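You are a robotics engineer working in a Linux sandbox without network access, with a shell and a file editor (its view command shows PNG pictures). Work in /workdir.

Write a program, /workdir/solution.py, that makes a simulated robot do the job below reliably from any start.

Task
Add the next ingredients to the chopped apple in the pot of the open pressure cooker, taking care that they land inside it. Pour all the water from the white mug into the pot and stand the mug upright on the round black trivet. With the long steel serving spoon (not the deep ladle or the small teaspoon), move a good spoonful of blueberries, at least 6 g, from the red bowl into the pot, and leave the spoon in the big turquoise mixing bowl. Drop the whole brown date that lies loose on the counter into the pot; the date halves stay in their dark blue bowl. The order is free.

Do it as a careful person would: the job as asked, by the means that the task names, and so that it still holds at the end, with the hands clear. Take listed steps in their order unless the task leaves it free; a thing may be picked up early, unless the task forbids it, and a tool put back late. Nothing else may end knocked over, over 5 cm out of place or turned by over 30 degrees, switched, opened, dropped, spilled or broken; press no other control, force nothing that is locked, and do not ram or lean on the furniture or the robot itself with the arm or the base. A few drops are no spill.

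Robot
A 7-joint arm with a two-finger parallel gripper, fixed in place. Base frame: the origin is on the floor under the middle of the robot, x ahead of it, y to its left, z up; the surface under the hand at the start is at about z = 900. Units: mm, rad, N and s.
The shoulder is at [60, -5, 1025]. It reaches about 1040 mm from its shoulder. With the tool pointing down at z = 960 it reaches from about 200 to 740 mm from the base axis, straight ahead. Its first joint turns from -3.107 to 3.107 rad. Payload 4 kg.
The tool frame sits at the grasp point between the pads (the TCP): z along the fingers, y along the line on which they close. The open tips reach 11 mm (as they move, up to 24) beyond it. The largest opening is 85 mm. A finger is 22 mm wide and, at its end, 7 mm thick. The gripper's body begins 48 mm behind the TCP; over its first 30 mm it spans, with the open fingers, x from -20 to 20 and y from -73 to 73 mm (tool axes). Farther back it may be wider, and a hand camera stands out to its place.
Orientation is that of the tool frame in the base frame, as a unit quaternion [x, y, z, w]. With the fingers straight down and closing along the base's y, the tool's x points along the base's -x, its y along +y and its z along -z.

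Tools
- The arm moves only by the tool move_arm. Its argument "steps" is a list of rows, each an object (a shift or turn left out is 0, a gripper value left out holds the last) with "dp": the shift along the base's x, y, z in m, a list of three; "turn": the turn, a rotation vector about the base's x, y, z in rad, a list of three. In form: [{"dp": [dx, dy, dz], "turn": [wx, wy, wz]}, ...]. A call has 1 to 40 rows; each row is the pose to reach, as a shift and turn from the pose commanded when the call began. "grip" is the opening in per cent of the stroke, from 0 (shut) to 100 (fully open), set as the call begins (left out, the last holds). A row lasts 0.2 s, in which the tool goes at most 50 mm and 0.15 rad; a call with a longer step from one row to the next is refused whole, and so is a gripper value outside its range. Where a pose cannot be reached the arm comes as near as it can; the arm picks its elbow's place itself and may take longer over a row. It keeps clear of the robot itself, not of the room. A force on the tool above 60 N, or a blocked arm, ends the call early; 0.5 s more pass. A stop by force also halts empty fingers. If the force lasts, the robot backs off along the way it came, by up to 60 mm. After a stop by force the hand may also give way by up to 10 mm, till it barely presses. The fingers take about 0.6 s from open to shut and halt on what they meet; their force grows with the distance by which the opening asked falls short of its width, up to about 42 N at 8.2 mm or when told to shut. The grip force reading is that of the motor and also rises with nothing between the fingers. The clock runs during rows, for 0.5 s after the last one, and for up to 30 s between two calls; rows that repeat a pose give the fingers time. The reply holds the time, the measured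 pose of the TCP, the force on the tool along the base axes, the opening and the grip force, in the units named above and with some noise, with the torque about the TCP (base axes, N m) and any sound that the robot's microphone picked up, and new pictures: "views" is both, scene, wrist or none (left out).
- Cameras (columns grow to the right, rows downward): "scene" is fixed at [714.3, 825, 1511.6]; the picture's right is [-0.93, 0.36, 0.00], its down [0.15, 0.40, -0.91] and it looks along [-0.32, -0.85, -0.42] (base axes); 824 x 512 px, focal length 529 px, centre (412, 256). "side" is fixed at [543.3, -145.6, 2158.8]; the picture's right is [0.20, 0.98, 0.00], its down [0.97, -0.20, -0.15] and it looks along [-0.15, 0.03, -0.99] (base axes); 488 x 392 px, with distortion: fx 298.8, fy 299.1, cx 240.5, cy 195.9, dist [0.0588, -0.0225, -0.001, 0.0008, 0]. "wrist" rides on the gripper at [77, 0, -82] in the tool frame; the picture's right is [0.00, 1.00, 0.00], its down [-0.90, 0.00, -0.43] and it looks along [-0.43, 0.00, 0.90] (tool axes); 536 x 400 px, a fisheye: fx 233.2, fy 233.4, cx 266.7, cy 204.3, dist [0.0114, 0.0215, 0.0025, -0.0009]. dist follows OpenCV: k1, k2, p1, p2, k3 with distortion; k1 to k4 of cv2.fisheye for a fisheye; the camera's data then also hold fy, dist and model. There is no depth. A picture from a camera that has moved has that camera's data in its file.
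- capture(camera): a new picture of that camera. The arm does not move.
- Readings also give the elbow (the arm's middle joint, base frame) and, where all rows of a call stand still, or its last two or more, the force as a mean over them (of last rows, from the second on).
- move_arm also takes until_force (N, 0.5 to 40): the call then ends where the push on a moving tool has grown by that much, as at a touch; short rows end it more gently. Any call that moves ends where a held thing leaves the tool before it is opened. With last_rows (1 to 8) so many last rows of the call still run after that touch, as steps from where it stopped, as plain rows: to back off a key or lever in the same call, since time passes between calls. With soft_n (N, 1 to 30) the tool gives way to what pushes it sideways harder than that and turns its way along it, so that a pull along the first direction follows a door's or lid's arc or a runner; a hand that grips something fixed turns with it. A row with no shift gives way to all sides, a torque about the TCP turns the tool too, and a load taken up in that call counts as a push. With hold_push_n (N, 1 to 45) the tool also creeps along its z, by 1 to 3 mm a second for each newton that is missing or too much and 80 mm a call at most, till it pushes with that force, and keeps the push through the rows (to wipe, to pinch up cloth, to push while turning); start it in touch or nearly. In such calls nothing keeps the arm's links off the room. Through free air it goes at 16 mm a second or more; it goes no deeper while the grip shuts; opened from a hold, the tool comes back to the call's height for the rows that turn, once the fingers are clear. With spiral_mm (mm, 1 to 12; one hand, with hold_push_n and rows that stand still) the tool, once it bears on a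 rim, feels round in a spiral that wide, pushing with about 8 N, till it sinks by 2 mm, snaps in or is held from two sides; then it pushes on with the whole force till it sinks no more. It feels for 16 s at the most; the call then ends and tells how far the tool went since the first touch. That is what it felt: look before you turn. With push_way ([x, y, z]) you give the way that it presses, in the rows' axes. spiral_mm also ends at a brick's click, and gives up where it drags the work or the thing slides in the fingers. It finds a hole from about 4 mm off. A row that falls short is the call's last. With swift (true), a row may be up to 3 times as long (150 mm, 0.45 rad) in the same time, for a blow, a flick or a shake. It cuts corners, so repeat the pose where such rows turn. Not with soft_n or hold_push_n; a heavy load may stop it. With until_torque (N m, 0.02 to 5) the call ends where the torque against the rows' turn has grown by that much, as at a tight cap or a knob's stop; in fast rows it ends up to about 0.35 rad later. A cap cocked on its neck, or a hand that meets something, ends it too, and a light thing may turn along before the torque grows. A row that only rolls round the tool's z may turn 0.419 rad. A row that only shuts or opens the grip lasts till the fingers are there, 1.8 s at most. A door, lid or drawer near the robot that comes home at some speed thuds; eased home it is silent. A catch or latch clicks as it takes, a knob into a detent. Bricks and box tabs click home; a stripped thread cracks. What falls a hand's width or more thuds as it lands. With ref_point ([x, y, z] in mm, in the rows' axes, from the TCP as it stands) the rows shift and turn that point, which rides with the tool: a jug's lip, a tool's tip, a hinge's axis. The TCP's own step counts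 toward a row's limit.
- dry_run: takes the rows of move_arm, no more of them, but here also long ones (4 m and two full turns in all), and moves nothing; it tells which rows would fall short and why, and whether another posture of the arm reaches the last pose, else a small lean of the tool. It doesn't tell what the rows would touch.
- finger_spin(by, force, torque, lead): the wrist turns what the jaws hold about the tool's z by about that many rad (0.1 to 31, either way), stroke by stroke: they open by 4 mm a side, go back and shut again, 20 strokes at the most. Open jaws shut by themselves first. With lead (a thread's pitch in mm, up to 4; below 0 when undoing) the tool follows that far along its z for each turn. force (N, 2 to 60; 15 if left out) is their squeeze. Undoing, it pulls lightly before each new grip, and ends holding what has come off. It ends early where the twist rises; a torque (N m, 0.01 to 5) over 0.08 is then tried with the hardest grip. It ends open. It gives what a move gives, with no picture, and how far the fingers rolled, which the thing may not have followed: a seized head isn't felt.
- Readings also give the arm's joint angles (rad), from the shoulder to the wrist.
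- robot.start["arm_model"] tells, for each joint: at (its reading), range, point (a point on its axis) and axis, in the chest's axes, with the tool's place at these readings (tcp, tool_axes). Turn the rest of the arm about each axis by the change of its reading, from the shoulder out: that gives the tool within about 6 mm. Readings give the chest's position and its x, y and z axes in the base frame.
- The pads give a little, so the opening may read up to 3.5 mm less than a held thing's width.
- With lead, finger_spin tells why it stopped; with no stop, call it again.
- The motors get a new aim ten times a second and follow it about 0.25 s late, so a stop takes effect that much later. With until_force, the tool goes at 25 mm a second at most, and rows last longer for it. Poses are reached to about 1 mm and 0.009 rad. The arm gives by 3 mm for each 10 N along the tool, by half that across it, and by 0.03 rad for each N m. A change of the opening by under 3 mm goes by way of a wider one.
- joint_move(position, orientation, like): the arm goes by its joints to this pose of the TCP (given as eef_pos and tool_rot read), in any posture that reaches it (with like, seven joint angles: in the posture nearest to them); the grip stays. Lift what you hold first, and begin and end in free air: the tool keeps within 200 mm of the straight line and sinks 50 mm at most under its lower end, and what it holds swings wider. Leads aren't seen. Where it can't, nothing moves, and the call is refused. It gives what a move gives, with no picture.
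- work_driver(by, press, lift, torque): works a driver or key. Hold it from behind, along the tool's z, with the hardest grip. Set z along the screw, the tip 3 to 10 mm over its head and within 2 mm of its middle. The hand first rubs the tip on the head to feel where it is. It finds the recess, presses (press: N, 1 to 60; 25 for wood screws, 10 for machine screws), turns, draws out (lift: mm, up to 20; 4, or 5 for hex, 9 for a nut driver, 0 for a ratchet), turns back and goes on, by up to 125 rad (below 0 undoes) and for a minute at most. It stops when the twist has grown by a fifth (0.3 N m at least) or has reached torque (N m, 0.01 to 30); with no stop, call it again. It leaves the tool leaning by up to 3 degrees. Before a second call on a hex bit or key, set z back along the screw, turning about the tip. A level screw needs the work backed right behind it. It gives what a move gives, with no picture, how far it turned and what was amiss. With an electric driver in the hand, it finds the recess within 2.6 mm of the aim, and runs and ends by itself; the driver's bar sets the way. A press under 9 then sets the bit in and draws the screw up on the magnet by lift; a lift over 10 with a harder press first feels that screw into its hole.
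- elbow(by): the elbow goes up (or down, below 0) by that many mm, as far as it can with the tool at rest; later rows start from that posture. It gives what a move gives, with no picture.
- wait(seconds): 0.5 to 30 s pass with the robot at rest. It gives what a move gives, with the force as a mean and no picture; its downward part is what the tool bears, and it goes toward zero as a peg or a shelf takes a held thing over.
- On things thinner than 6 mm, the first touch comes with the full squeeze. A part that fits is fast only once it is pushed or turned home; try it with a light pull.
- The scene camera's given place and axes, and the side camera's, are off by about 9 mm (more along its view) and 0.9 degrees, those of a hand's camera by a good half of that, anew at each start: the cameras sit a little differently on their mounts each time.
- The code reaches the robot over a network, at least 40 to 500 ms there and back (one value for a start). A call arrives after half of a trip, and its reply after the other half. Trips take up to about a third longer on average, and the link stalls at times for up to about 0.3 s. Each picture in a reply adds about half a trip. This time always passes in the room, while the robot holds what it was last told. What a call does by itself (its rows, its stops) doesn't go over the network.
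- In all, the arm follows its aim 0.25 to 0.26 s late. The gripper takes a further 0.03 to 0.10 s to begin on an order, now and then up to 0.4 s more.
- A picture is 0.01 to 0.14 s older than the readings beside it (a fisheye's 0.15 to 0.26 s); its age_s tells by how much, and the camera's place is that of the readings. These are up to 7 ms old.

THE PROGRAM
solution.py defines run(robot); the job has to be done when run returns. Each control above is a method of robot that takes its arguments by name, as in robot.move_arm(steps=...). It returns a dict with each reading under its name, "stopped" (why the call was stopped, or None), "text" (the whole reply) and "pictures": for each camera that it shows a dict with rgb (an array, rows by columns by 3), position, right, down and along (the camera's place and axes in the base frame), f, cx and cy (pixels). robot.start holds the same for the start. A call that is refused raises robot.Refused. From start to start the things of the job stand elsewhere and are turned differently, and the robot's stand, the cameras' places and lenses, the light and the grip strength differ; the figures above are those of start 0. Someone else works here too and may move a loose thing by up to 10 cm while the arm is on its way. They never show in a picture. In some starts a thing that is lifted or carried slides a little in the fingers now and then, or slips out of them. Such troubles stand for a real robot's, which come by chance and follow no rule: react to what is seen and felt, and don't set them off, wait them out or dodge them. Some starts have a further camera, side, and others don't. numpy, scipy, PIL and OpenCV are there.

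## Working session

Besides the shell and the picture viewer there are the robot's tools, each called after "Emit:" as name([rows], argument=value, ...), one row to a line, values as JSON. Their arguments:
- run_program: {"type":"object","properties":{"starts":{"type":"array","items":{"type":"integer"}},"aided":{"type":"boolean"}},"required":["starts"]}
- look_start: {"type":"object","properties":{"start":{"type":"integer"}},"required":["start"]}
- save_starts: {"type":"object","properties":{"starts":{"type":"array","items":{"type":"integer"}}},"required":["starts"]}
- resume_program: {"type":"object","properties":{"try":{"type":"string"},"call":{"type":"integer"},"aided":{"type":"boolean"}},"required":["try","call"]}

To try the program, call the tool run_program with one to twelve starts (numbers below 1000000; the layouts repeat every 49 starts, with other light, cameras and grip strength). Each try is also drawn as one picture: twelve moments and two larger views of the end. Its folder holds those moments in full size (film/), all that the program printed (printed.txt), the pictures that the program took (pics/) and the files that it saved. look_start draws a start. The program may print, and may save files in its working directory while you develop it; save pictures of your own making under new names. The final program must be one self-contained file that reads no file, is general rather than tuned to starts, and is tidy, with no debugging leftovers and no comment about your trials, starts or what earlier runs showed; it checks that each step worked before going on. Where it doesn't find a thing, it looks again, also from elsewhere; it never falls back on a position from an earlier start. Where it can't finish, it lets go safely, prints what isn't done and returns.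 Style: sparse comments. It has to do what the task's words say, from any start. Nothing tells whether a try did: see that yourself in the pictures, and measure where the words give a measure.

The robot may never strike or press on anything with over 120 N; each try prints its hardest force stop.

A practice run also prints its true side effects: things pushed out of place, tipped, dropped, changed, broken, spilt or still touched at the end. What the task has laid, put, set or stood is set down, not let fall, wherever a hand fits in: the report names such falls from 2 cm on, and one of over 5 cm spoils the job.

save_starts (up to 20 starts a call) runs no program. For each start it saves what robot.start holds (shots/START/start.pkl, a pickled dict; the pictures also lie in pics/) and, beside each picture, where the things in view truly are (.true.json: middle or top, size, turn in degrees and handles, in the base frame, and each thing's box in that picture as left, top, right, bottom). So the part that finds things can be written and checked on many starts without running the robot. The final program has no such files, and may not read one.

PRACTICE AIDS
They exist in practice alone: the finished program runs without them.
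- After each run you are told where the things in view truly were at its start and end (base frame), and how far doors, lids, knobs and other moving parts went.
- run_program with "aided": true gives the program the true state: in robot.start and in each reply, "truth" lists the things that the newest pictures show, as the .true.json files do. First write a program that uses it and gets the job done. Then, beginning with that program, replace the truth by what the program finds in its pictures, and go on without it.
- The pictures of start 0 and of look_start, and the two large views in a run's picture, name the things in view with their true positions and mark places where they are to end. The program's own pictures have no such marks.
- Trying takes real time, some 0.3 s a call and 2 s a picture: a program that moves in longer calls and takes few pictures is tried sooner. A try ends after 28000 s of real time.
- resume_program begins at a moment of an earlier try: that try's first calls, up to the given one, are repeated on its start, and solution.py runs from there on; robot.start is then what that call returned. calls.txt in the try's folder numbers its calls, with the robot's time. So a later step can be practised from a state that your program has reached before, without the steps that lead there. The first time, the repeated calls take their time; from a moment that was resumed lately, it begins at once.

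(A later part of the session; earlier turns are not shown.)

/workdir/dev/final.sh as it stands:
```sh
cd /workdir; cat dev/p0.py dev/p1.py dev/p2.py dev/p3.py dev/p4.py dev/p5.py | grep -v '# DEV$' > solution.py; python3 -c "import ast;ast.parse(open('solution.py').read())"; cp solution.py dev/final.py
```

```bash
cd /workdir; sh dev/final.sh; cat solution.py | sed -n 1,640p
```

```text
from collections import namedtuple
from contextlib import suppress
from functools import lru_cache
from itertools import product

import cv2
import numpy as np
from scipy import ndimage
from scipy.optimize import least_squares, minimize
from scipy.spatial.transform import Rotation

COUNTER = 900.0
UP = np.array([0.0, 0.0, 1.0])
DOWN = np.diag([1.0, -1.0, -1.0])
rad = np.radians


# ---------------------------------------------------------------- geometry

def flat(angle):
    angle = np.asarray(angle, float)
    return np.stack([np.cos(angle), np.sin(angle), 0 * angle], -1)


def wrap(angle):
    return (angle + np.pi) % (2 * np.pi) - np.pi


def at(place, z):
    return np.array([place[0], place[1], z], float)


def gap(a, b):
    return float(np.hypot(a[0] - b[0], a[1] - b[1]))


def bearing(a, b):
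    return float(np.arctan2(b[1] - a[1], b[0] - a[0]))


def turn(vector):
    return Rotation.from_rotvec(vector).as_matrix()


def turn_of(matrix):
    return Rotation.from_matrix(matrix).as_rotvec()


def rx(a):
    return turn([a, 0, 0])


def ry(a):
    return turn([0, a, 0])


def rz(a):
    return turn([0, 0, a])


def compose(a, b):
    return a[0] + a[1] @ b[0], a[1] @ b[1]


def inverse(pose):
    return -pose[1].T @ pose[0], pose[1].T


def shifted(pose, by):
    return pose[0] + by, pose[1]


def apart(a, b):
    return np.linalg.norm(a[0] - b[0]) + 100 * np.linalg.norm(turn_of(a[1] @ b[1].T))


def pinned(point, to, R):
    """The pose with these axes that has a point of its own at a place."""
    return to - R @ point, R


def tool(heading, lean, bank=0.0):
    """Tool axes with the camera ahead and the fingers leaning from straight down toward the heading."""
    return rz(heading) @ rx(bank) @ ry(-lean) @ DOWN


def angles(R):
    heading, bank, pitch = Rotation.from_matrix(R @ DOWN).as_euler('ZXY')
    return heading, -pitch, bank


# ---------------------------------------------------------------- the hand

CAMERA_AT = np.array([77.0, 0.0, -82.0])
CAMERA_AXES = np.array([[0, -0.903, -0.43], [1, 0, 0], [0, -0.43, 0.903]])


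def fingertip(width):
    """How far the fingertips reach beyond the TCP."""
    return np.sqrt(57 ** 2 - (min(width, 85) / 2 - 5) ** 2) - 32.5


def hand_boxes(width):
    """Pads, linkages, palm and what lies behind them, as (x0, x1, y0, y1, z0, z1) in the tool frame."""
    w, tip = width / 2, fingertip(width)
    return [(-11, 11, w, w + 8, tip - 38, tip), (-11, 11, -w - 8, -w, tip - 38, tip),
            (-19, 19, w, w + 31, -100, tip - 37), (-19, 19, -w - 31, -w, -100, tip - 37),
            (-20, 20, -64, 64, -100, -57), (-42, 42, -42, 42, -310, -100),
            (-58, -35, -20, 20, -123, -87), (60, 102, -22, 22, -116, -76), (38, 80, -46, 46, -168, -138)]


def box_points(box, step):
    axes = [np.linspace(a, b, int((b - a) / step) + 2) for a, b in np.reshape(box, (3, 2))]
    points = np.stack(np.meshgrid(*axes, indexing='ij'), -1)
    shell = np.ones(points.shape[:3], bool)
    shell[1:-1, 1:-1, 1:-1] = False
    return points[shell]


@lru_cache
def hand_points(width):
    return np.vstack([box_points(box, 16) for box in hand_boxes(width) + [(-20, 20, -40, 40, -57, -48)]])


# ---------------------------------------------------------------- arm

# Joint angles, their least margin to a limit, how far the wrist is bent down, and the ends of the forearm.
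# With too little bend the wrist is near its singularity, and a move by the joints could roll the forearm over.
Posture = namedtuple('Posture', 'q margin bend elbow wrist')


class Arm:
    def __init__(self, robot):
        self.robot = robot
        model, chest = robot.start['arm_model'], np.array(robot.start['chest position'])
        points = np.array(model['point']) + chest
        self.shoulder = at(points[0], points[1][2])
        self.links = np.linalg.norm(np.diff([points[1], points[3], points[5], model['tcp'] + chest], axis=0), axis=1)
        self.limits = np.array(model['range'], float)
        self.limits[1, 0] = -0.65  # leaning back any farther, the elbow would swing out to the side
        self.note(robot.start)

    def note(self, reply):
        self.reply = reply
        self.p = np.array(reply['eef_pos'], float)
        self.R = Rotation.from_quat(reply['tool_rot']).as_matrix()
        self.width = reply['width']
        return reply

    @property
    def pose(self):
        return self.p, self.R

    def azimuth(self, p):
        return bearing(self.shoulder, p)

    def posture(self, p, R):
        """The arm at a pose with its elbow up, or None if it is out of reach."""
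        upper, fore, hand = self.links
        reach = p - hand * R[:, 2] - self.shoulder
        d = np.linalg.norm(reach)
        if not abs(upper - fore) + 1 < d < upper + fore - 8:
            return None
        q4 = np.arccos((d * d - upper ** 2 - fore ** 2) / (2 * upper * fore))
        q1 = self.azimuth(p) + wrap(np.arctan2(reach[1], reach[0]) - self.azimuth(p))
        q2 = np.arccos(reach[2] / d) - np.arctan2(fore * np.sin(q4), upper + fore * np.cos(q4))
        wrist = (rz(q1) @ ry(q2 + q4)).T @ R @ rz(np.pi)
        q5, q6, q7 = Rotation.from_matrix(wrist).as_euler('ZYZ')
        if abs(q5) > np.pi / 2 and q6 < 0.45:
            q5, q6, q7 = wrap(q5 + np.pi), -q6, wrap(q7 + np.pi)
        q = np.array([q1, q2, 0, q4, -q5, q6, -q7])
        margin = np.minimum(q - self.limits[:, 0], self.limits[:, 1] - q).min()
        elbow = self.shoulder + upper * (np.sin(q2) * flat(q1) + np.cos(q2) * UP)
        return Posture(q, margin, q6 * np.cos(q5), elbow, self.shoulder + reach)

    def jump(self, p, R):
        """Go by the joints, which also puts the elbow back up; failing that by rows, or into any posture."""
        goal = {'position': list(map(float, p)), 'orientation': Rotation.from_matrix(R).as_quat().tolist()}
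        posture = self.posture(p, R)
        if posture.bend > 0.2:
            with suppress(self.robot.Refused):
                return not self.note(self.robot.joint_move(like=posture.q.tolist(), **goal))['stopped']
        way = self.arc(self.pose, (p, R))
        return self.move(way) if self.reaches(way) else not self.note(self.robot.joint_move(**goal))['stopped']

    def tcp_at(self, q):
        upper, fore = rz(q[0]) @ ry(q[1]), rz(q[0]) @ ry(q[1] + q[3])
        return self.shoulder + self.links @ [upper[:, 2], fore[:, 2], (fore @ rz(-q[4]) @ ry(q[5]))[:, 2]]

    def hops(self, poses):
        """Those of the poses that are needed for moves by the joints to stay near the way."""
        q, kept = [self.posture(*pose).q for pose in poses], [0]
        for i in range(2, len(poses)):
            swept = np.array([self.tcp_at(x) for x in np.linspace(q[kept[-1]], q[i], 25)])
            astray = max(np.linalg.norm(swept - p, axis=1).min() for p, _ in poses[kept[-1]:i])
            if astray > 30 or max(abs(q[i] - q[kept[-1]]) / [1.0, 0.5, 1, 0.5, 0.6, 0.5, 1.2]) > 1:
                kept.append(i - 1)
        return [poses[i] for i in kept[1:]] + poses[-1:]

    def raise_elbow(self):
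        posture = self.posture(*self.pose)
        if posture and self.reply['elbow'][2] < posture.elbow[2] - 20:
            self.note(self.robot.elbow(by=300))

    def arc(self, start, end):
        """Poses on a way round the robot's base that does not wind the wrist through its stop."""
        def polar(p, R):
            heading, lean, bank = angles(R)
            a = self.azimuth(p)
            return np.array([a, gap(self.shoulder, p), p[2], wrap(heading - a), lean, bank])
        a, b = polar(*start), polar(*end)
        n = int(max(abs(b - a) / [0.1, 50, 50, 0.25, 0.25, 0.25])) + 1
        return [(at(self.shoulder + r * flat(az), z), tool(az + heading, lean, bank))
                for az, r, z, heading, lean, bank in np.linspace(a, b, n + 1)[1:]]

    def rows(self, poses, origin):
        return [{'dp': ((p - origin[0]) / 1000).tolist(), 'turn': turn_of(R @ origin[1].T).tolist()} for p, R in poses]

    def reaches(self, poses):
        poses = poses[::-(len(poses) // 40 + 1)][::-1]
        return 'fall short' not in self.robot.dry_run(steps=self.rows(poses, self.pose))['text']

    def move(self, poses, speed=220.0, spin=0.68, ramp=0.4, hold=0, **options):
        """Run through the poses at no more than speed (mm/s) and spin (rad/s); true if nothing stopped the arm."""
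        poses = [(self.p, self.R)] + [(np.asarray(p, float), R) for p, R in poses]
        turns = [turn_of(b[1] @ a[1].T) for a, b in zip(poses, poses[1:])]
        spans = [max(np.linalg.norm(b[0] - a[0]) / speed, np.linalg.norm(w) / spin, 1e-4)
                 for a, b, w in zip(poses, poses[1:], turns)]
        clock = np.r_[0, np.cumsum(spans)]
        n = int(np.ceil((clock[-1] + ramp) / 0.2))
        pace = np.minimum(1, np.minimum(np.arange(n) + 0.5, n - 0.5 - np.arange(n)) * 0.2 / max(ramp, 1e-6))
        way = []
        for t in np.cumsum(pace) / pace.sum() * clock[-1]:
            i = min(np.searchsorted(clock, t, 'right') - 1, len(spans) - 1)
            f = (t - clock[i]) / spans[i]
            way.append((poses[i][0] + f * (poses[i + 1][0] - poses[i][0]), turn(f * turns[i]) @ poses[i][1]))
        way += way[-1:] * hold
        origin = poses[0]
        for i in range(0, len(way), 40):
            reply = self.note(self.robot.move_arm(steps=self.rows(way[i:i + 40], origin), **options))
            if reply['stopped'] or 'out of reach' in reply['text']:
                return False
            origin = way[i:i + 40][-1]
        return True

    def wait(self, seconds):
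        return self.note(self.robot.wait(seconds=seconds))

    def weigh(self):
        return -self.wait(2.0)['mean force'][2]

    def grip(self, width):
        self.note(self.robot.move_arm(steps=[{'dp': [0, 0, 0]}], grip=float(np.clip(width / 85 * 100, 0, 100))))
        return self.width


# ---------------------------------------------------------------- pictures

WOOD = np.array([130.0, 85.0, 52.0])


def tone(rgb, name):
    """How much each pixel has a kind of colour, from 0 to 1."""
    def above(value, low, high):
        return np.clip((value - low) / (high - low), 0, 1)
    r, g, b = np.moveaxis(np.log((cv2.GaussianBlur(rgb, (0, 0), 0.7) + 6) / (WOOD + 6)), -1, 0).astype(np.float32)
    light, red, blue = 0.4 * r + 0.6 * g, r - g, b - g
    grey = above(0.8 * blue - red, 0.18, 0.48)
    plain = grey * above(red, -1.1, -0.7) * above(blue, -0.15, 0.1)
    dark = above(-light, 0.45, 0.95)
    black = above(-light, 0.2, 0.9) * above(-red, -0.2, 0.0)
    return {
        'foreign': lambda: np.maximum.reduce([grey, above(red, 0.12, 0.32), dark, above(-red, 0.15, 0.3), above(-blue, 0.25, 0.5)]),
        'white': lambda: plain * above(light, -0.35, 0.25),
        'steel': lambda: np.maximum(plain, above(-light, 0.7, 1.1) * above(-red, -0.15, 0.0)),
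        'iron': lambda: plain * above(-light, -0.25, 0.1),
        'black': lambda: black,
        'light': lambda: 1 - black,
        'red': lambda: above(red, 0.5, 1.0),
        'teal': lambda: above(-red, 0.8, 1.3) * above(blue, -0.2, 0.05),
        'brown': lambda: above(red, -0.08, 0.15) * above(-red, -1.3, -1.0) * above(red - light, 0.15, 0.75),
        'apple': lambda: above(-blue, -0.2, -0.05) * above(light, -0.3, 0.1) * above(-red, 0.05, 0.2),
    }[name]().astype(np.float32)


class View:
    """One picture with its camera. mount is the camera's turn (rad) and shift (mm) on its mount, in its own axes."""

    def __init__(self, picture, mount, width=85.0, held=()):
        self.picture, self.mount = picture, mount
        self.given = np.column_stack([picture['right'], picture['down'], picture['along']])
        self.focal = np.array([picture['f'], picture.get('fy', picture['f'])])
        self.centre = np.array([picture['cx'], picture['cy']])
        self.k = np.r_[1, picture['dist']][::-1]
        self.rgb = picture['rgb'].astype(np.float32)
        self.open = self.unblocked(width, held)
        self.tones = {}
        self.balance()
        self.log = np.log(cv2.GaussianBlur(self.rgb, (0, 0), 0.7) + 15)

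    def pose(self):
        return self.picture['position'] + self.given @ self.mount[3:], self.given @ turn(self.mount[:3])

    def lens(self, c):
        r = np.hypot(c[..., 0], c[..., 1]) + 1e-9
        theta = np.arctan2(r, c[..., 2])
        return c[..., :2] * (theta * np.polyval(self.k, theta ** 2) / r)[..., None] * self.focal + self.centre

    def project(self, points):
        origin, axes = self.pose()
        return self.lens((points - origin) @ axes)

    def on_plane(self, pixels, z):
        xy = (np.asarray(pixels, float) - self.centre) / self.focal
        r = np.hypot(xy[..., 0], xy[..., 1]) + 1e-9
        theta = r
        for _ in range(8):
            theta = r / np.polyval(self.k, theta ** 2)
        origin, axes = self.pose()
        ray = np.concatenate([xy * (np.sin(theta) / r)[..., None], np.cos(theta)[..., None]], -1) @ axes.T
        return origin + ray * ((z - origin[2]) / np.minimum(ray[..., 2], -1e-3))[..., None]

    def unblocked(self, width, held):
        """Pixels that show the room and not the hand, what it holds or the lens's dark edge."""
        mask = np.zeros(self.rgb.shape[:2], np.uint8)
        cv2.circle(mask, tuple(int(c) for c in self.centre), int(1.1 * self.focal[0]), 1, -1)
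        for points in [box_points(box, 12) for box in hand_boxes(width)[:5]] + list(held):
            pixels = self.lens((points - CAMERA_AT) @ CAMERA_AXES)
            cv2.fillConvexPoly(mask, cv2.convexHull(np.clip(pixels, -999, 999).astype(np.int32)), 0)
        return cv2.erode(mask, np.ones((19, 19), np.uint8)).astype(np.float32)

    def balance(self):
        """Scale the colours so that the counter's wood has the same colour in every picture."""
        r, g, b = np.moveaxis(cv2.GaussianBlur(self.rgb, (0, 0), 1.5) + 2, -1, 0)
        wood = (self.open > 0) & (r > 1.15 * g) & (r < 2.1 * g) & (g > 1.12 * b) & (g < 2.4 * b) & (r > 40)
        if wood.sum() > 500:
            self.rgb *= (WOOD / np.median(self.rgb[wood], axis=0)).astype(np.float32)

    def tone(self, name):
        if name not in self.tones:
            self.tones[name] = tone(self.rgb, name)
        return self.tones[name]

    def sample(self, image, points):
        pixels = self.project(points).astype(np.float32)
        return cv2.remap(image, pixels[..., 0], pixels[..., 1], cv2.INTER_LINEAR)


def grid(centre, half, step, z):
    a = np.arange(-round(half / step), round(half / step) + 1) * step
    x, y = np.meshgrid(centre[0] + a, centre[1] + a, indexing='ij')
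    return np.dstack([x, y, np.full_like(x, z)])


def peak_offset(score, i, j):
    def vertex(a, b, c):
        return 0.5 * (a - c) / min(a - 2 * b + c, -1e-9)
    return np.array([vertex(*score[i - 1:i + 2, j]), vertex(*score[i, j - 1:j + 2])])


def calibrate(views, mount):
    """Fit the mount so that the counter's grain lies at the same place in all views; gives how many patches agree."""
    step, half = 1.5, 22
    middle = np.mean([v.picture['position'] for v in views], axis=0)
    points = grid(middle, 640, step, COUNTER)
    for reach in (14, 3):
        maps = []
        for v in views:
            steep = np.hypot(*(points - v.pose()[0]).T[:2]).T < 1.2 * (v.pose()[0][2] - COUNTER)
            good = v.sample(v.open * (v.tone('foreign') < 0.6), points) * steep > 0.99
            good = cv2.erode(good.astype(np.uint8), np.ones((7, 7), np.uint8)).astype(np.float32)
            grey = v.sample(np.log(v.rgb[..., 0] + v.rgb[..., 1] + 10), points) * good
            fine, broad = (cv2.GaussianBlur(grey, (0, 0), s) / (cv2.GaussianBlur(good, (0, 0), s) + 1e-6) for s in (1.3, 6))
            maps.append(((fine - broad) * good, cv2.blur(good, (2 * half + 1,) * 2)))
        pairs = []
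        for a in range(len(views)):
            for b in range(a):
                pixels = []
                edge = half + reach
                for i, j in np.argwhere(np.minimum(maps[a][1], maps[b][1])[edge:-edge:30, edge:-edge:30] > 0.9) * 30 + edge:
                    score = cv2.matchTemplate(maps[b][0][i - edge:i + edge + 1, j - edge:j + edge + 1],
                                              maps[a][0][i - half:i + half + 1, j - half:j + half + 1], cv2.TM_CCOEFF_NORMED)
                    m, n = np.unravel_index(score.argmax(), score.shape)
                    if score[m, n] > 0.45 and 0 < m < 2 * reach and 0 < n < 2 * reach:
                        shift = (np.array([m, n]) - reach + peak_offset(score, m, n)) * step
                        pixels.append([views[a].project(points[i, j]), views[b].project(points[i, j] + at(shift, 0))])
                if pixels:
                    pairs.append((views[a], views[b], np.array(pixels)))

        def misfit(x):
            mount[:] = x
            errors = [(a.on_plane(px[:, 0], COUNTER) - b.on_plane(px[:, 1], COUNTER))[:, :2].ravel() for a, b, px in pairs]
            return np.concatenate(errors + [x / [0.02, 0.02, 0.02, 10, 10, 10]])
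        for scale in (3.0, 0.6):
            fit = least_squares(misfit, mount.copy(), loss='cauchy', f_scale=scale, x_scale=[0.003] * 3 + [1] * 3)
            mount[:] = fit.x
    return int((np.abs(fit.fun) < 1).sum()) // 2


# ---------------------------------------------------------------- the things: sizes in mm, heights above the counter

MUG_RADIUS, MUG_HEIGHT, TRIVET_HEIGHT, POT_HEIGHT, APPLE_HEIGHT, SPOON_TIP = 39.0, 95.0, 18.0, 225.0, 155.0, 134.0


def spoon_half_width(s):
    handle = np.interp(s, [-134, -129, -100, -37, 35, 48, 56], [3, 8.5, 9, 6.5, 4, 5, 10], 0, 0)
    bowl = 28.1 * np.sqrt(np.clip(1 - ((s - 89) / np.where(s < 89, 37.5, 45)) ** 2, 0, 1))
    return np.maximum(handle, bowl)


def spoon_height(s):
    return np.interp(s, [-134, -100, -70, 0, 35, 55], [1, 2, 5, 16.5, 21, 19.5])


def outline(x, y, z):
    """Points of a closed, counter-clockwise outline and their outward normals."""
    points = np.column_stack(np.broadcast_arrays(x, y, z)).astype(float)
    along = np.roll(points, -1, 0) - np.roll(points, 1, 0)
    normals = np.cross(along, UP)
    return points, normals / np.linalg.norm(normals, axis=1, keepdims=True)


def oval(a, b, z, n=72):
    t = np.arange(n) * 2 * np.pi / n
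    return outline(a * np.cos(t), b * np.sin(t), z)


def spoon_outline(first=-SPOON_TIP, inset=0.0):
    s = np.r_[-134, -132, np.arange(-128, 50, 6), 89 + np.cos(np.linspace(2.7, 0.1, 22)) * np.linspace(37.5, 45, 22)]
    s = s[s >= first]
    w, z = spoon_half_width(s), spoon_height(s)
    points, normals = outline(np.r_[s, s[::-1]], np.r_[-w, w[::-1]], np.r_[z, z[::-1]])
    return points - inset * normals, normals


def ring(inner, outer, stretch=1.0):
    return lambda x, y: (np.hypot(x / stretch, y) >= inner) & (np.hypot(x / stretch, y) <= outer)


def spoon_part(first, last):
    return lambda x, y: (np.abs(y) < spoon_half_width(x)) & (x >= first) & (x <= last)


def spoon_border(x, y):
    def within(margin):
        return (np.abs(y) < spoon_half_width(x * SPOON_TIP / (SPOON_TIP + margin)) + margin) & (np.abs(x) < SPOON_TIP + margin)
    return within(14) & ~within(4)


# height and size of the top, turns to try, (colour, weight, area) of its look, colour inside its edge, that edge, least score
Shape = namedtuple('Shape', 'z size turns areas edge_tone edge least')
SHAPES = {
    'mug': Shape(MUG_HEIGHT, 52, [0], [('white', 1, ring(32, 39)), ('steel', 0.3, ring(0, 25)), ('white', -0.3, ring(0, 20)),
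                                       ('white', -0.8, ring(42, 50))], 'white', oval(39.3, 39.3, MUG_HEIGHT), 0.45),
    'date': Shape(10, 38, rad(np.arange(0, 180, 15)), [('brown', 1, ring(0, 11.5, 1.75)), ('brown', -0.7, ring(15, 21, 1.6)),
                                                       ('foreign', -1, ring(15, 21, 1.6))], 'brown', oval(21.5, 12.3, 10, 36), 0.3),
    'spoon': Shape(14, 150, rad(np.arange(0, 360, 4)), [('steel', 0.55, spoon_part(-134, 50)), ('steel', 0.45, spoon_part(50, 134)),
                                                        ('foreign', -1, spoon_border)], 'steel', spoon_outline(), 0.45),
    'trivet': Shape(15, 106, [0], [('iron', 0.8, ring(82, 90)), ('iron', 0.3, ring(0, 80)), ('iron', -1, ring(94, 104))],
                    'iron', oval(89.5, 89.5, 15), 0.45),
    'red bowl': Shape(54, 100, [0], [('red', 1, ring(72, 86)), ('red', -0.5, ring(0, 30)), ('red', -0.7, ring(90, 99))],
                      'red', oval(87, 87, 54), 0.5),
    'mixing bowl': Shape(85, 120, [0], [('teal', 1, ring(70, 104)), ('teal', -0.7, ring(108, 118))], 'teal', oval(105, 105, 85), 0.5),
    'pot': Shape(POT_HEIGHT, 118, [0], [('black', 1, ring(102, 116)), ('black', -0.7, ring(0, 98)), ('apple', 0.5, ring(0, 85))],
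                 'light', oval(99, 99, POT_HEIGHT), 0.35),
}
Place = namedtuple('Place', 'p yaw score pitch', defaults=[0.0])


def tone_maps(views, names, points):
    """Colours at the points, averaged over the views that show them, steep views counting most."""
    total, weight = 0, 0
    for v in views:
        ray = v.pose()[0] - points
        layers = v.sample(np.dstack([v.open] + [v.tone(n) for n in names]), points)
        w = (layers[..., :1] > 0.99) * (ray[..., 2:] ** 2 / (ray ** 2).sum(-1, keepdims=True)) ** 2
        total, weight = total + w * layers[..., 1:], weight + w
    return (total / (weight + 1e-6)).astype(np.float32), weight[..., 0]


def search(views, name, centre, reach, least=None, taken=()):
    """The best match of a thing's look within reach of the centre, at its height and not inside a taken tube, or None."""
    shape = SHAPES[name]
    step = 3.0 if reach > 300 else 2.0
    points = grid(centre, reach + shape.size, step, centre[2] + shape.z)
    names = sorted({area[0] for area in shape.areas})
    maps = tone_maps(views, names, points)[0]
    for x, y, _, radius, top in taken:
        if top > shape.z + centre[2] - COUNTER:
            maps[np.hypot(points[..., 0] - x, points[..., 1] - y) < radius] = 0
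    local = grid([0, 0], shape.size, step, 0)
    n = len(local) // 2
    points = points[n:-n, n:-n]
    far = np.hypot(points[..., 0] - centre[0], points[..., 1] - centre[1]) > reach
    best = Place(None, 0, -1)
    for yaw in shape.turns:
        x, y, _ = np.moveaxis(local @ rz(yaw), -1, 0)
        pattern = np.zeros(x.shape + (len(names),), np.float32)
        for colour, weight, area in shape.areas:
            pattern[..., names.index(colour)] += weight * area(x, y) / area(x, y).sum()
        score = cv2.matchTemplate(maps.reshape(maps.shape[:2] + (-1,)), pattern, cv2.TM_CCORR) - far
        if score.max() > best.score:
            best = Place(at(points[np.unravel_index(score.argmax(), score.shape)], centre[2]), yaw, float(score.max()))
    return best if best.score >= (least or shape.least) else None


def edge_score(view, colour, points, normals, blur):
    """How much stronger a colour is just inside an outline than just outside it."""
    pixels = view.project(points)
    across = view.project(points + normals) - pixels
    across *= blur / (np.linalg.norm(across, axis=1, keepdims=True) + 1e-9)

    def read(image, where):
        return ndimage.map_coordinates(image, where.T[::-1], order=1)
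    seen = read(view.open, pixels)
    step = read(view.tone(colour), pixels - across) - read(view.tone(colour), pixels + across)
    return (step * seen).sum() / max(seen.sum(), 0.4 * len(seen))


def contrast(view, points, normals, blur, clear):
    """How clear an edge of any colour lies along each of several outlines."""
    pixels = view.project(points)
    across = view.project(points + normals) - pixels
    across *= blur / np.linalg.norm(across, axis=-1, keepdims=True)
    inner, outer = (cv2.remap(view.log, (pixels + side * across).astype(np.float32), None, cv2.INTER_LINEAR) for side in (-1, 1))
    return np.tanh(np.linalg.norm(inner - outer, axis=-1) / clear).mean(-1)


def climb(score, steps, blurs=(4.0, 1.8)):
    x = np.zeros(len(steps))
    for blur in blurs:
        simplex = x + np.vstack([np.zeros(len(x)), np.diag(steps) * blur / 4])
        result = minimize(lambda x: -score(x, blur), x, method='Nelder-Mead',
                          options={'initial_simplex': simplex, 'xatol': 0.02, 'fatol': 1e-4, 'maxfev': 300})
        x = result.x
    return x, -result.fun


def refine(view, name, place):
    """Move a thing's outline onto its edge in the picture."""
    shape = SHAPES[name]
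    points, normals = shape.edge
    turning = len(shape.turns) > 1

    def pose(x):
        return place.p + at(x, 0), place.yaw + (x[2] / shape.size if turning else 0)

    def score(x, blur):
        p, yaw = pose(x)
        R = rz(yaw)
        return edge_score(view, shape.edge_tone, p + points @ R.T, normals @ R.T, blur)
    x, best = climb(score, [3.0] * (2 + turning))
    return Place(*pose(x), best)


def propped_spoon(views, dropped):
    """The spoon by its handle's edges, at any height and pitch below where it was dropped; None unless it lies propped up."""
    points, normals = spoon_outline()
    points, normals = points[points[:, 0] < 60], normals[points[:, 0] < 60]
    under = at(dropped.p, COUNTER)

    def scores(x, blur, every=1):
        turns = Rotation.from_euler('ZY', x[:, 3:] / 100 + [dropped.yaw, 0]).as_matrix().transpose(0, 2, 1)
        moved = under + x[:, None, :3] + points[::every] @ turns
        return np.mean([contrast(v, moved, normals[::every] @ turns, blur, 0.7) for v in views], axis=0)

    def polish(start):
        x, score = climb(lambda x, blur: scores((start + x)[None], blur)[0], [8.0] * 5)
        x += start
        return Place(under + x[:3], dropped.yaw + x[3] / 100, score, x[4] / 100)
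    starts = np.random.default_rng(0).uniform([-40, -40, 0, -30, -40], [40, 40, dropped.p[2] - COUNTER + 15, 30, 80], (30000, 5))
    best = max(map(polish, starts[scores(starts, 5, 3).argsort()[-15:]]), key=lambda place: place.score)
    return best if best.score > 0.6 and best.p[2] > COUNTER + 8 else None


def best_bearing(views, colour, place, inside, outside):
    """The turn about a place that brings the inside points onto a colour and the outside points off it."""
    yaws = rad(np.arange(0, 360, 2))
    turns = Rotation.from_rotvec(np.outer(yaws, UP)).as_matrix()
    score = 0
    for sign, points in ((1, inside), (-1, outside)):
        maps, weight = tone_maps(views, [colour], place.p + np.einsum('aij,nj->ani', turns, points))
        seen = weight > 0
        score = score + sign * (maps[..., 0] * seen).sum(1) / np.maximum(seen.sum(1), 0.3 * len(points))
    score = ndimage.uniform_filter1d(score, 3, mode='wrap')
    return place._replace(yaw=yaws[score.argmax()])


def mug_handle(views, mug):
    x, z = np.array([46, 52, 58, 64, 69, 72]), np.array([84, 85, 84, 79, 70, 58])

    def strips(*offsets):
        return np.vstack([np.column_stack([x, 0 * x + y, z]) for y in offsets])
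    return best_bearing(views, 'white', mug, strips(-4, 0, 4), strips(-14, -11, 11, 14))


def cooker_lid(views, pot):
    def disc(*radii):
        y, z, _ = np.vstack([oval(r, r, 0, 36)[0] for r in radii]).T
        return np.column_stack([140 + 0.17 * z, y, 328 + z])
    return best_bearing(views, 'white', pot, disc(40, 80, 100, 112), disc(132, 145))


def share(view, colour, centre, radius):
    """The share of a level disc that has a colour, so far as the picture shows the disc."""
    points = grid(centre, radius, 2.0, centre[2])
    seen = view.sample(view.open, points) * (np.linalg.norm(points - centre, axis=-1) < radius)
    return float((view.sample(view.tone(colour), points) * seen).sum() / max(seen.sum(), 1))


def count_berries(view, spoon):
    """How many berries show in the bowl of a spoon with this pose. Their mirror images in the steel are darker."""
    points = grid([91, 0], 45, 0.5, 17)
    s, y, _ = np.moveaxis(points, -1, 0)
    rgb = cv2.GaussianBlur(view.sample(view.rgb, spoon[0] + points @ spoon[1].T), (0, 0), 1.2)
    r, g, b = np.moveaxis(rgb + 6, -1, 0)
    purple = np.clip((np.sqrt(r * b) / g - 1.1) / 0.15, 0, 1) * np.clip(rgb.mean(-1) / 20 - 1, 0, 1)
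    purple = cv2.GaussianBlur(purple * ((np.abs(y) < spoon_half_width(s) - 3) & (s > 58) & (s < 132)), (0, 0), 4)
    count = 0
    while purple.max() > 0.25:
        cv2.circle(purple, cv2.minMaxLoc(purple)[3], 16, 0, -1)
        count += 1
    return count


# ---------------------------------------------------------------- planning

DATE_OPENING, SPOON_OPENING, LAY_PITCH, CARRY_PITCH, HANDLE_SLOPE = 52, 34, 33, -7, 0.15
# The way of the spoon's tip through the berries: ahead of the bowl's middle, above the counter, and the spoon's pitch.
SCOOP = [(45, 110, 0), (40, 70, 8), (20, 45, 30), (-25, 35, 58), (-28, 12, 58), (5, 11, 44), (40, 12, 31), (54, 15, 26),
         (62, 24, 21), (68, 35, 15), (73, 48, 9), (62, 68, 0), (50, 95, -5), (45, 135, CARRY_PITCH)]
# Each thing as upright tubes in its own frame: x, y, inner radius, outer radius, height.
TUBES = {
    'mug': [(0, 0, 0, 40, 95), (50, 0, 0, 9, 88), (68, 0, 0, 9, 88)],
    'date': [(-9, 0, 0, 13, 19), (9, 0, 0, 13, 19)],
    'spoon': [(s, 0, 0, spoon_half_width(s) + 3, spoon_height(s) + 2) for s in range(-126, 120, 18)],
    'trivet': [(0, 0, 0, 90, TRIVET_HEIGHT)],
    'red bowl': [(0, 0, 76, 88, 55), (0, 0, 0, 80, 26)],
    'mixing bowl': [(0, 0, 94, 106, 86), (0, 0, 80, 106, 40)],
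    'pot': [(0, 0, 88, 137, POT_HEIGHT + 2), (0, 0, 0, 155, 190), (-130, 0, 0, 40, 220)]
```

```bash
cd /workdir; cat solution.py | sed -n 640,1000p
```

```text
    'pot': [(0, 0, 88, 137, POT_HEIGHT + 2), (0, 0, 0, 155, 190), (-130, 0, 0, 40, 220)]
    + [(163, y, 0, 35, 335 + np.sqrt(121 ** 2 - (1.2 * y) ** 2)) for y in range(-100, 101, 25)],
}
BODIES = {
    'date': np.vstack([oval(21, 12, z, 10)[0] for z in (0, 19)]),
    'spoon': np.vstack([spoon_outline()[0][::2], oval(26, 17, 4, 12)[0] + [90, 0, 0], [[92, 0, 0]]]),
    'mug': np.vstack([oval(39, 39, z, 16)[0] for z in (0, 32, 64, 95)] + [box_points((48, 77, -7, 7, 12, 87), 20)]),
}
# What shows of a held thing: its outlines, the contrast of a clear edge, the least score,
# how far under the TCP the pads hold it, and how far it may slide (along, up, aside, pitch, roll).
Rims = namedtuple('Rims', 'outlines contrast least depth slides')
RIMS = {'spoon': Rims([spoon_outline(30, 0.4)], 0.7, 0.58, 15, (8, 3, 1.5, 90, 14)),
        'mug': Rims([oval(r, r, z, 36) for r, z in ((39.3, 95), (36.3, 95), (35, 6))], 0.25, 0.6, 0, (9, 45, 2, 25, 0.5))}
# A held thing, with the tool's pose in the thing's frame, now and as it was taken.
Load = namedtuple('Load', 'name grip first', defaults=[None])
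Plan = namedtuple('Plan', 'cost poses load', defaults=[None])


def frame(place):
    return place.p, rz(place.yaw) @ ry(place.pitch)


def load_points(load):
    """A held thing's surface in the tool frame."""
    return (BODIES[load.name] - load.grip[0]) @ load.grip[1]


def carried(width, load):
    return np.vstack([hand_points(width)] + ([load_points(load)] if load else []))


def refit(view, load, pose):
    """The load as a picture shows it, for it may have slid or turned between the pads; None if the picture is unclear."""
    rims, (p, R) = RIMS[load.name], load.first
    pivot = p - rims.depth * UP
    points, normals = (np.vstack(part) for part in zip(*rims.outlines))
    points, normals, axle = (points - pivot) @ R, normals @ R, (pivot - p) @ R
    ways = np.array([np.cross(R[:, 1], UP), UP, R[:, 1]]) @ R
    handle = ry(-HANDLE_SLOPE)[:, 0] @ R

    def tilts(slides):
        return turn(np.outer(slides[:, 3] / 100, [0, 1, 0])) @ turn(np.outer(slides[:, 4] / 30, handle))

    def scores(slides, blur):
        turns = (pose[1] @ tilts(slides)).transpose(0, 2, 1)
        moved = pose[0] + pose[1] @ axle + (points + (slides[:, :3] @ ways)[:, None]) @ turns
        return contrast(view, moved, normals @ turns, blur, rims.contrast) - 0.05 * ((slides / rims.slides) ** 2).sum(1)

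    def polish(start):
        x, score = climb(lambda x, blur: scores((start + x)[None], blur)[0], [2.0] * 5, (2.5, 1.5))
        return start + x, score
    along, up, _, _, roll = (np.arange(-(n // step), n // step + 1) * step for n, step in zip(rims.slides, (1, 3, 1, 1, 4)))
    coarse = np.array(list(product(along, up, [0], np.arange(-64, 33, 2), roll)))
    rough = scores(coarse, 2.5)
    starts = coarse[rough.argmax()], coarse[(rough - (coarse[:, 4] != 0)).argmax()], np.zeros(5)
    # Highlights in the spoon's bowl resemble a rolled rim, so a roll has to fit clearly better.
    x, score = max(map(polish, starts), key=lambda fit: fit[1] - 0.05 * (abs(fit[0][4]) > 4))
    x[4] *= abs(x[4]) > 6
    tilt = tilts(x[None])[0]
    grip = inverse((axle + tilt @ (x[:3] @ ways - pivot @ R), tilt @ R.T))
    return load._replace(grip=grip) if score > rims.least else None


def low_grip(x, height, width, heading, lean):
    """A grip on something flat, with the pads just off the counter."""
    z = 2.5 + fingertip(width) * np.cos(lean) + 11 * np.sin(lean)
    return at([x, 0] - (z - height) * np.tan(lean) * flat(heading)[:2], z), tool(heading, lean)


class Room:
    """Where things stand, and which ways of doing a step keep the hand clear of them."""

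    def __init__(self, arm):
        self.arm, self.places, self.clutter, self.tried = arm, {}, [], []

    def tubes(self, skip):
        tubes = self.clutter + [(*self.arm.shoulder[:2], 0, 60, 250)]
        for name, place in self.places.items():
            if name not in skip:
                for x, y, inner, outer, top in TUBES[name]:
                    x, y, top = place.p + frame(place)[1] @ [x, y, top] - COUNTER * UP
                    tubes.append((x, y, inner, outer, top))
        return np.array(tubes)

    def clearance(self, points, tubes, enough):
        points = points[points[:, 2].argsort()] - [0, 0, COUNTER]
        outside = np.maximum(points[:, :2].min(0) - tubes[:, :2], tubes[:, :2] - points[:, :2].max(0)).max(1)
        for x, y, inner, outer, top in tubes[(outside < tubes[:, 3] + enough) & (tubes[:, 4] + enough > points[0, 2])]:
            low = points[:np.searchsorted(points[:, 2], top + enough)]
            r = np.hypot(low[:, 0] - x, low[:, 1] - y)
            side = np.maximum(np.maximum(inner - r, r - outer), 0)
            enough = np.hypot(side, np.maximum(low[:, 2] - top, 0)).min(initial=enough)
        return enough

    def choose(self, plans, width, skip=(), enough=15.0, spare=0.08, then=None):
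        """The plan that does best on its own cost, clearance, ease for the arm and not having been tried; None if none is safe."""
        tubes = self.tubes(skip)
        best = Plan(np.inf, None)
        for plan in sorted(plans, key=lambda plan: plan.cost):
            if plan.cost >= best.cost:
                break
            postures = [self.arm.posture(*pose) for pose in plan.poses]
            if not all(posture and posture.margin > spare for posture in postures):
                continue
            strains = [(0.2 - s.margin, 0.35 - s.bend, -0.15 - s.q[1], 0.55 - s.q[3]) for s in postures]
            strain = np.max(strains, axis=0).clip(0) @ [60, 10, 15, 30]
            cost = plan.cost + strain + 5 * sum(apart(plan.poses[0], pose) < 60 for pose in self.tried)
            if cost >= best.cost:
                continue
            body = carried(width, plan.load)
            room = min(self.clearance(np.vstack([p + body @ R.T for p, R in plan.poses]), tubes, enough),
                       self.clearance(np.vstack([np.linspace(s.wrist, s.elbow, 6) for s in postures]), tubes, enough + 60) - 60)
            cost += 30 * (1 - room / enough)
            if room > 3 and cost < best.cost:
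                cost += then(plan) if then else 0
                best = plan._replace(cost=cost) if cost < best.cost else best
        return best if best.poses else None

    def headings(self, name, step=15):
        """Headings at a thing, with a small cost for turning away from the radial one."""
        radial = self.arm.azimuth(self.places[name].p)
        return [(radial + rad(a), abs(a) / 30) for a in range(-165, 166, step)]

    def route(self, end, load):
        """A way to a pose: up, in toward the base if need be, round, out and down."""
        def moved(pose, z, radius=np.inf):
            r = min(gap(self.arm.shoulder, pose[0]), radius)
            return at(self.arm.shoulder + r * flat(self.arm.azimuth(pose[0])), z), pose[1]
        plans, start, width = [], self.arm.pose, round(self.arm.width)
        levels = []
        for p, R in (start, end):
            lowest = p[2] + (carried(width, load) @ R[2]).min() - COUNTER
            lifts = {max(height - lowest, 0) for height in (70, 110, 180, 240, 290, 340)}
            levels.append([(p[2] + lift, lift / 300 + max(110 - lowest - lift, 0) / 3) for lift in lifts])
        for (a, up), (b, down), (i, radius) in product(*levels, enumerate((np.inf, 540, 450, 380))):
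            stops = [moved(start, a), moved(start, a, radius), moved(end, b, radius), moved(end, b)]
            poses = stops[:1] + [pose for pair in zip(stops, stops[1:]) for pose in self.arm.arc(*pair)]
            plans.append(Plan(up + down + 0.4 * i, poses, load))
        here = self.arm.posture(*start)
        plan = self.choose(plans, width, enough=45, spare=min(here.margin - 0.01, 0) if here else 0)
        return plan and plan.poses + [end]

    def viewpoint(self, name, load, level):
        """A pose that shows a thing, clear of the fingers and of what they hold."""
        shape, plans = SHAPES[name], []
        target = self.places[name].p + shape.z * UP
        leans = [angles(load.grip[1])[1]] if level else rad([15, 35, 55])
        distance, low = 200 + shape.size, 0.5 - shape.size / (200 + shape.size)
        sights = [(-np.sin(low), 0, np.cos(low))]
        if load and load.name in RIMS:
            distance, sights = distance + 65, [(-0.1, -0.55, 0.83), (-0.1, 0.55, 0.83)]
        for (heading, cost), lean, sight, more in product(self.headings(name, 30), leans, sights, (0, 60, 120)):
            R = tool(heading, lean)
            p = target - R @ (CAMERA_AT + np.multiply(sight, distance + more))
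            plans.append(Plan(cost + 3 * lean + more / 30, [(p, R)], load))
        return self.choose(plans, round(self.arm.width), enough=40)

    # Each plan below starts at a pose from which the camera sees its thing, and which is free from above.

    def take_date(self):
        plans = []
        for side, skew, lean in product((0, 180), (0, -15, 15, -30, 30), (0, 15, 30)):
            grip = low_grip(0, 10, 23, rad(side + skew), rad(lean))
            pose = compose(frame(self.places['date']), grip)
            turned = abs(wrap(angles(pose[1])[0] - self.arm.azimuth(pose[0])))
            plans.append(Plan(abs(skew) / 4 + lean / 8 + turned, [shifted(pose, z * UP) for z in (70, 35, 0)]))
        return self.choose(plans, DATE_OPENING, ['date'])

    def set_down(self, load, origin):
        """Level, at or near the place where the thing was taken, and no nearer to the counter's edge."""
        plans, inward = [], bearing(origin[0], self.places['pot'].p)
        for shift, aside, yaw in product((0, 35), (0, -40, 40), (0, -12, 12, -24, 24)):
            shift += SPOON_TIP * abs(np.sin(rad(yaw))) * (load.name == 'spoon')
            pose = compose((origin[0] + shift * flat(inward + rad(aside)), rz(rad(yaw)) @ origin[1]), load.grip)
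            plans.append(Plan((shift + abs(aside) + abs(yaw)) / 5, [shifted(pose, z * UP) for z in (80, 10)], load))
        return self.choose(plans, round(self.arm.width), spare=0)

    def drop_date(self, load):
        plans = []
        for (heading, cost), lean, z in product(self.headings('pot'), (35, 45, 55, 65), (235, 250, 270)):
            pose = pinned(np.array([0, 0, 15.0]), self.places['pot'].p + z * UP, tool(heading, rad(lean)))
            before = shifted(pose, 110 * UP - 110 * flat(heading))
            plans.append(Plan(cost + z / 8 + lean / 20, [before, shifted(pose, 40 * UP - 30 * flat(heading)), pose], load))
        return self.choose(plans, DATE_OPENING)

    def press_spoon(self):
        spoon, plans = self.places['spoon'], []
        for (heading, cost), lean in product(self.headings('spoon'), (0, 20)):
            pose = pinned(np.array([-11 * (lean > 0), 0, fingertip(0)]), spoon.p - 112 * flat(spoon.yaw), tool(heading, rad(lean)))
            plans.append(Plan(cost + lean / 10, [shifted(pose, z * UP) for z in (60, 0)]))
        return self.choose(plans, 0, ['spoon'])

    def take_spoon(self):
        """A skewed grip is the last resort; it serves to turn the spoon, best with its bowl away from the counter's edge."""
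        plans, spoon = [], self.places['spoon']
        inward = wrap(bearing(spoon.p, self.places['pot'].p) - spoon.yaw)
        leans, spots = ((35, 0), (30, 2), (25, 5), (20, 8), (14, 25), (8, 40)), range(-45, 31, 5) if spoon.pitch else [5]
        for (lean, cost), skew, s in product(leans, (0, -9, 9, -18, 18), spots):
            pose = compose(frame(spoon), low_grip(s, spoon_height(s), 9, rad(skew), rad(lean)))
            cost += 5 * abs(skew) + 20 * (skew * inward < 0) + abs(s - 5)
            plans.append(Plan(cost, [shifted(pose, z * UP) for z in (80, 40, 0)]))

        def rest(plan):
            p, R = compose(inverse(frame(spoon)), plan.poses[-1])
            return 0 if self.tip_spoon(Load('spoon', (p, tool(0, angles(R)[1])))) else 200
        return self.choose(plans, SPOON_OPENING, ['spoon'], enough=7 if spoon.pitch else 15, then=rest)

    def spoon_poses(self, load, name, heading, steps, point=(SPOON_TIP, 0, 19.5)):
        """Tool poses for steps of the spoon's tip: how far ahead of a thing's middle, how high, pitch and roll."""
        return [compose(pinned(np.array(point), self.places[name].p + x * flat(heading) + z * UP,
                               rz(heading) @ ry(rad(pitch)) @ rx(rad(roll))), load.grip) for x, z, pitch, roll in steps]

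    def scoop(self, load):
        steps = [(x, z, pitch, 0) for x, z, pitch in SCOOP]
        plans = [Plan(cost, self.spoon_poses(load, 'red bowl', heading, steps), load) for heading, cost in self.headings('red bowl')]
        return self.choose(plans, 10, ['red bowl'])

    def tip_spoon(self, load):
        plans = []
        for (heading, cost), side, (x, nose) in product(self.headings('pot'), (-1, 1), ((0, 0), (-15, 0), (-25, -8))):
            for z in (245, 260, 275):
                steps = [(x - 130, 285, CARRY_PITCH, 0), (x - 60, 280, CARRY_PITCH, 0), (x, 265, nose, 0)]
                steps += [(x, z, nose + 30 * (roll / 90) ** 2, side * roll) for roll in range(18, 91, 18)]
                plans.append(Plan(cost + (z - 245 - x) / 5, self.spoon_poses(load, 'pot', heading, steps, (90, 0, 15)), load))
        return self.choose(plans, 10)

    def lay_spoon(self, load):
        """The handle sticks out over the rim, and should be out of the way of the mug on the trivet."""
        plans, trivet = [], self.places.get('trivet')
        steps = [(30, 150, 15, 0), (45, 70, LAY_PITCH, 0), (50, 32, LAY_PITCH, 0), (50, 6, LAY_PITCH, 0)]
        for heading, cost in self.headings('mixing bowl'):
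            end = self.places['mixing bowl'].p - 190 * flat(heading)
            crowding = max(200 - gap(end, trivet.p), 0) / 10 if trivet else 0
            plans.append(Plan(cost + crowding, self.spoon_poses(load, 'mixing bowl', heading, steps), load))
        return self.choose(plans, SPOON_OPENING, ['mixing bowl'])

    def take_mug(self):
        """The pads go on the mug's body, with its handle beyond them or under the palm."""
        mug, plans = frame(self.places['mug']), []
        grips = [(a, lean, 71, abs(a) / 15 + abs(lean - 55) / 5) for a in range(-54, 55, 9) for lean in (45, 55, 65)]
        grips += [(180 + a, 50, 78, 8 + abs(a) / 10) for a in range(-20, 21, 10)]
        for a, lean, z, cost in grips:
            pose = compose(mug, (at(-2 * flat(rad(a)), z), tool(rad(a), rad(lean))))
            back = -flat(angles(pose[1])[0])
            turned = abs(wrap(angles(pose[1])[0] - self.arm.azimuth(pose[0])))
            plans.append(Plan(cost + 2 * turned, [shifted(pose, d * back + z * UP) for d, z in ((60, 50), (42, 6), (0, 0))]))

        def rest(plan):
            load = Load('mug', compose(inverse(mug), plan.poses[-1]))
            pour, stand = self.pour(load), self.stand_mug(load)
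            return 0.3 * (pour.cost + stand.cost) if pour and stand else np.inf
        return self.choose(plans, 85, ['mug'], then=rest)

    def pour(self, load):
        """The lip stays over the pot's middle, and is a part of the rim away from both the fingers and the handle."""
        plans, ahead, tilts = [], angles(load.grip[1])[0], rad(np.arange(0, 137, 17))
        lifts = np.maximum(MUG_HEIGHT * np.cos(tilts) - 27, 0) + np.maximum(-110 * np.cos(tilts) - 27, 0)
        for (heading, cost), side, short, z in product(self.headings('pot')[6:-6], (-60, -72, 60, 72), (0, 20), (270, 290, 310)):
            lip, way = ahead + rad(side), heading + rad(side)
            if abs(wrap(lip)) > rad(55):
                spot = self.places['pot'].p - 10 * flat(way) - short * flat(heading)
                poses = [compose(pinned(at(MUG_RADIUS * flat(lip), MUG_HEIGHT), spot + (z + lift) * UP,
                                        rz(way) @ ry(tilt) @ rz(-lip)), load.grip) for tilt, lift in zip(tilts, lifts)]
                cost += (z - 270 + short + abs(side) - 60) / 4
                poses.insert(0, shifted(poses[0], -150 * flat(heading)))
                plans += [Plan(cost, poses, load), Plan(cost + 25, poses[:-1], load)]
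        return self.choose(plans, 78, ['mug'])

    def stand_mug(self, load):
        plans, ahead = [], angles(load.grip[1])[0]
        steps = ((250, 90), (60, 60), (0, 40), (0, 12), (0, 0))
        for (heading, cost), aside in product(self.headings('trivet'), (0, -45, 45)):
            pose = compose((self.places['trivet'].p + TRIVET_HEIGHT * UP, rz(heading - ahead)), load.grip)
            poses = [shifted(pose, z * UP - d * flat(heading + rad(aside))) for d, z in steps]
            plans.append(Plan(cost + abs(aside) / 45, poses, load))
        return self.choose(plans, 85, ['mug', 'trivet'], enough=25)


# ---------------------------------------------------------------- the job

class Trouble(Exception):
    pass


class NoWay(Trouble):
    pass


def need(value, trouble, kind=Trouble):
    if not value:
        raise kind(trouble)
    return value


# opening round the thing, those to try on it (a date is soft), the widths it may have, and the least slide that is acted on
Grasp = namedtuple('Grasp', 'opening squeezes least most play')
GRASPS = {'date': Grasp(DATE_OPENING, [21, 19, 17], 16, 34, None), 'spoon': Grasp(SPOON_OPENING, [0], 1, 22, 5),
          'mug': Grasp(85, [0], 68, 83, 7)}
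# places to look from: azimuth, radius, height, turn of the heading, lean
LOOK_ROUND = [(a, 400, 350, 0, 20) for a in (60, 25, -10, -45, -80)] + [(a, 400, 350, 0, 50) for a in (-45, 0, 45)]
LOOK_AGAIN = [(a, 350, 390, 0, 12) for a in (-100, -60, -20, 20, 60)] + [(a, 380, 420, 0, 42) for a in (55, 15, -25, -70)]
# round a dropped spoon: how far to its side, how far short of it, lean
LOOK_DOWN = [(-130, 100, 20), (0, 190, 35), (130, 100, 20), (0, 40, 15)]
# berries to move; one weighs about half a gram
SPOONFUL = 16


class Cook:
    def __init__(self, robot):
        self.robot, self.arm = robot, Arm(robot)
        self.room = Room(self.arm)
        self.mount = np.zeros(6)
        self.load, self.filled = None, False
        self.view, self.origin, self.dropped, self.way_in = None, None, None, []
        self.on_spoon, self.in_pot, self.full_weight = 0, 0, None

    # moving

    def holds(self, name, force=1.0):
        return GRASPS[name].least < self.arm.width < GRASPS[name].most and self.arm.reply['finger_force'] > force

    def load_pose(self):
        return compose(self.arm.pose, inverse(self.load.grip))

    def on_edge(self):
        return self.load.name == 'spoon' and self.arm.width < 5

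    def note_release(self):
        """The load is to be looked for below the hand; a spoon let go above the counter may end up propped on something."""
        (p, R), name = self.load_pose(), self.load.name
        self.room.places[name] = Place(at(p, COUNTER), bearing([0, 0], R[:, 0]), 0)
        self.dropped = self.room.places[name]._replace(p=p) if name == 'spoon' and p[2] > COUNTER + 20 else None

    def check(self, free=True):
        if not free:
            self.arm.wait(0.6)
        if self.load and not self.holds(self.load.name):
            self.note_release()
            name, spilt, self.load, self.filled = self.load.name, self.filled, None, False
            raise Trouble('the %s slipped out%s' % (name, ' and may have spilt' if spilt else ''))
        need(free, 'the arm was stopped')

    def move(self, poses, speed=120.0, spin=0.45, **options):
        if self.arm.reply['elbow'][2] < COUNTER + 220:
            self.arm.raise_elbow()
        self.check(self.arm.move(poses, speed, spin, **options))

    def feel(self, poses, force=2.5):
        """Move gently; true if something was touched on the way."""
        free = self.arm.move(poses, 25, 0.25, ramp=0, until_force=force)
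        if not free:
            self.arm.wait(0.6)
        self.check()
        return not free

    def travel(self, pose, then=()):
        if apart(pose, self.arm.pose) > 40:
            poses = need(self.room.route(pose, self.load), 'there is no free way', NoWay)
            if self.filled and self.load.name == 'spoon' and self.arm.reaches(poses + list(then)):
                return self.move(poses, hold=1)
            if poses[0][0][2] > self.arm.p[2] + 2:
```

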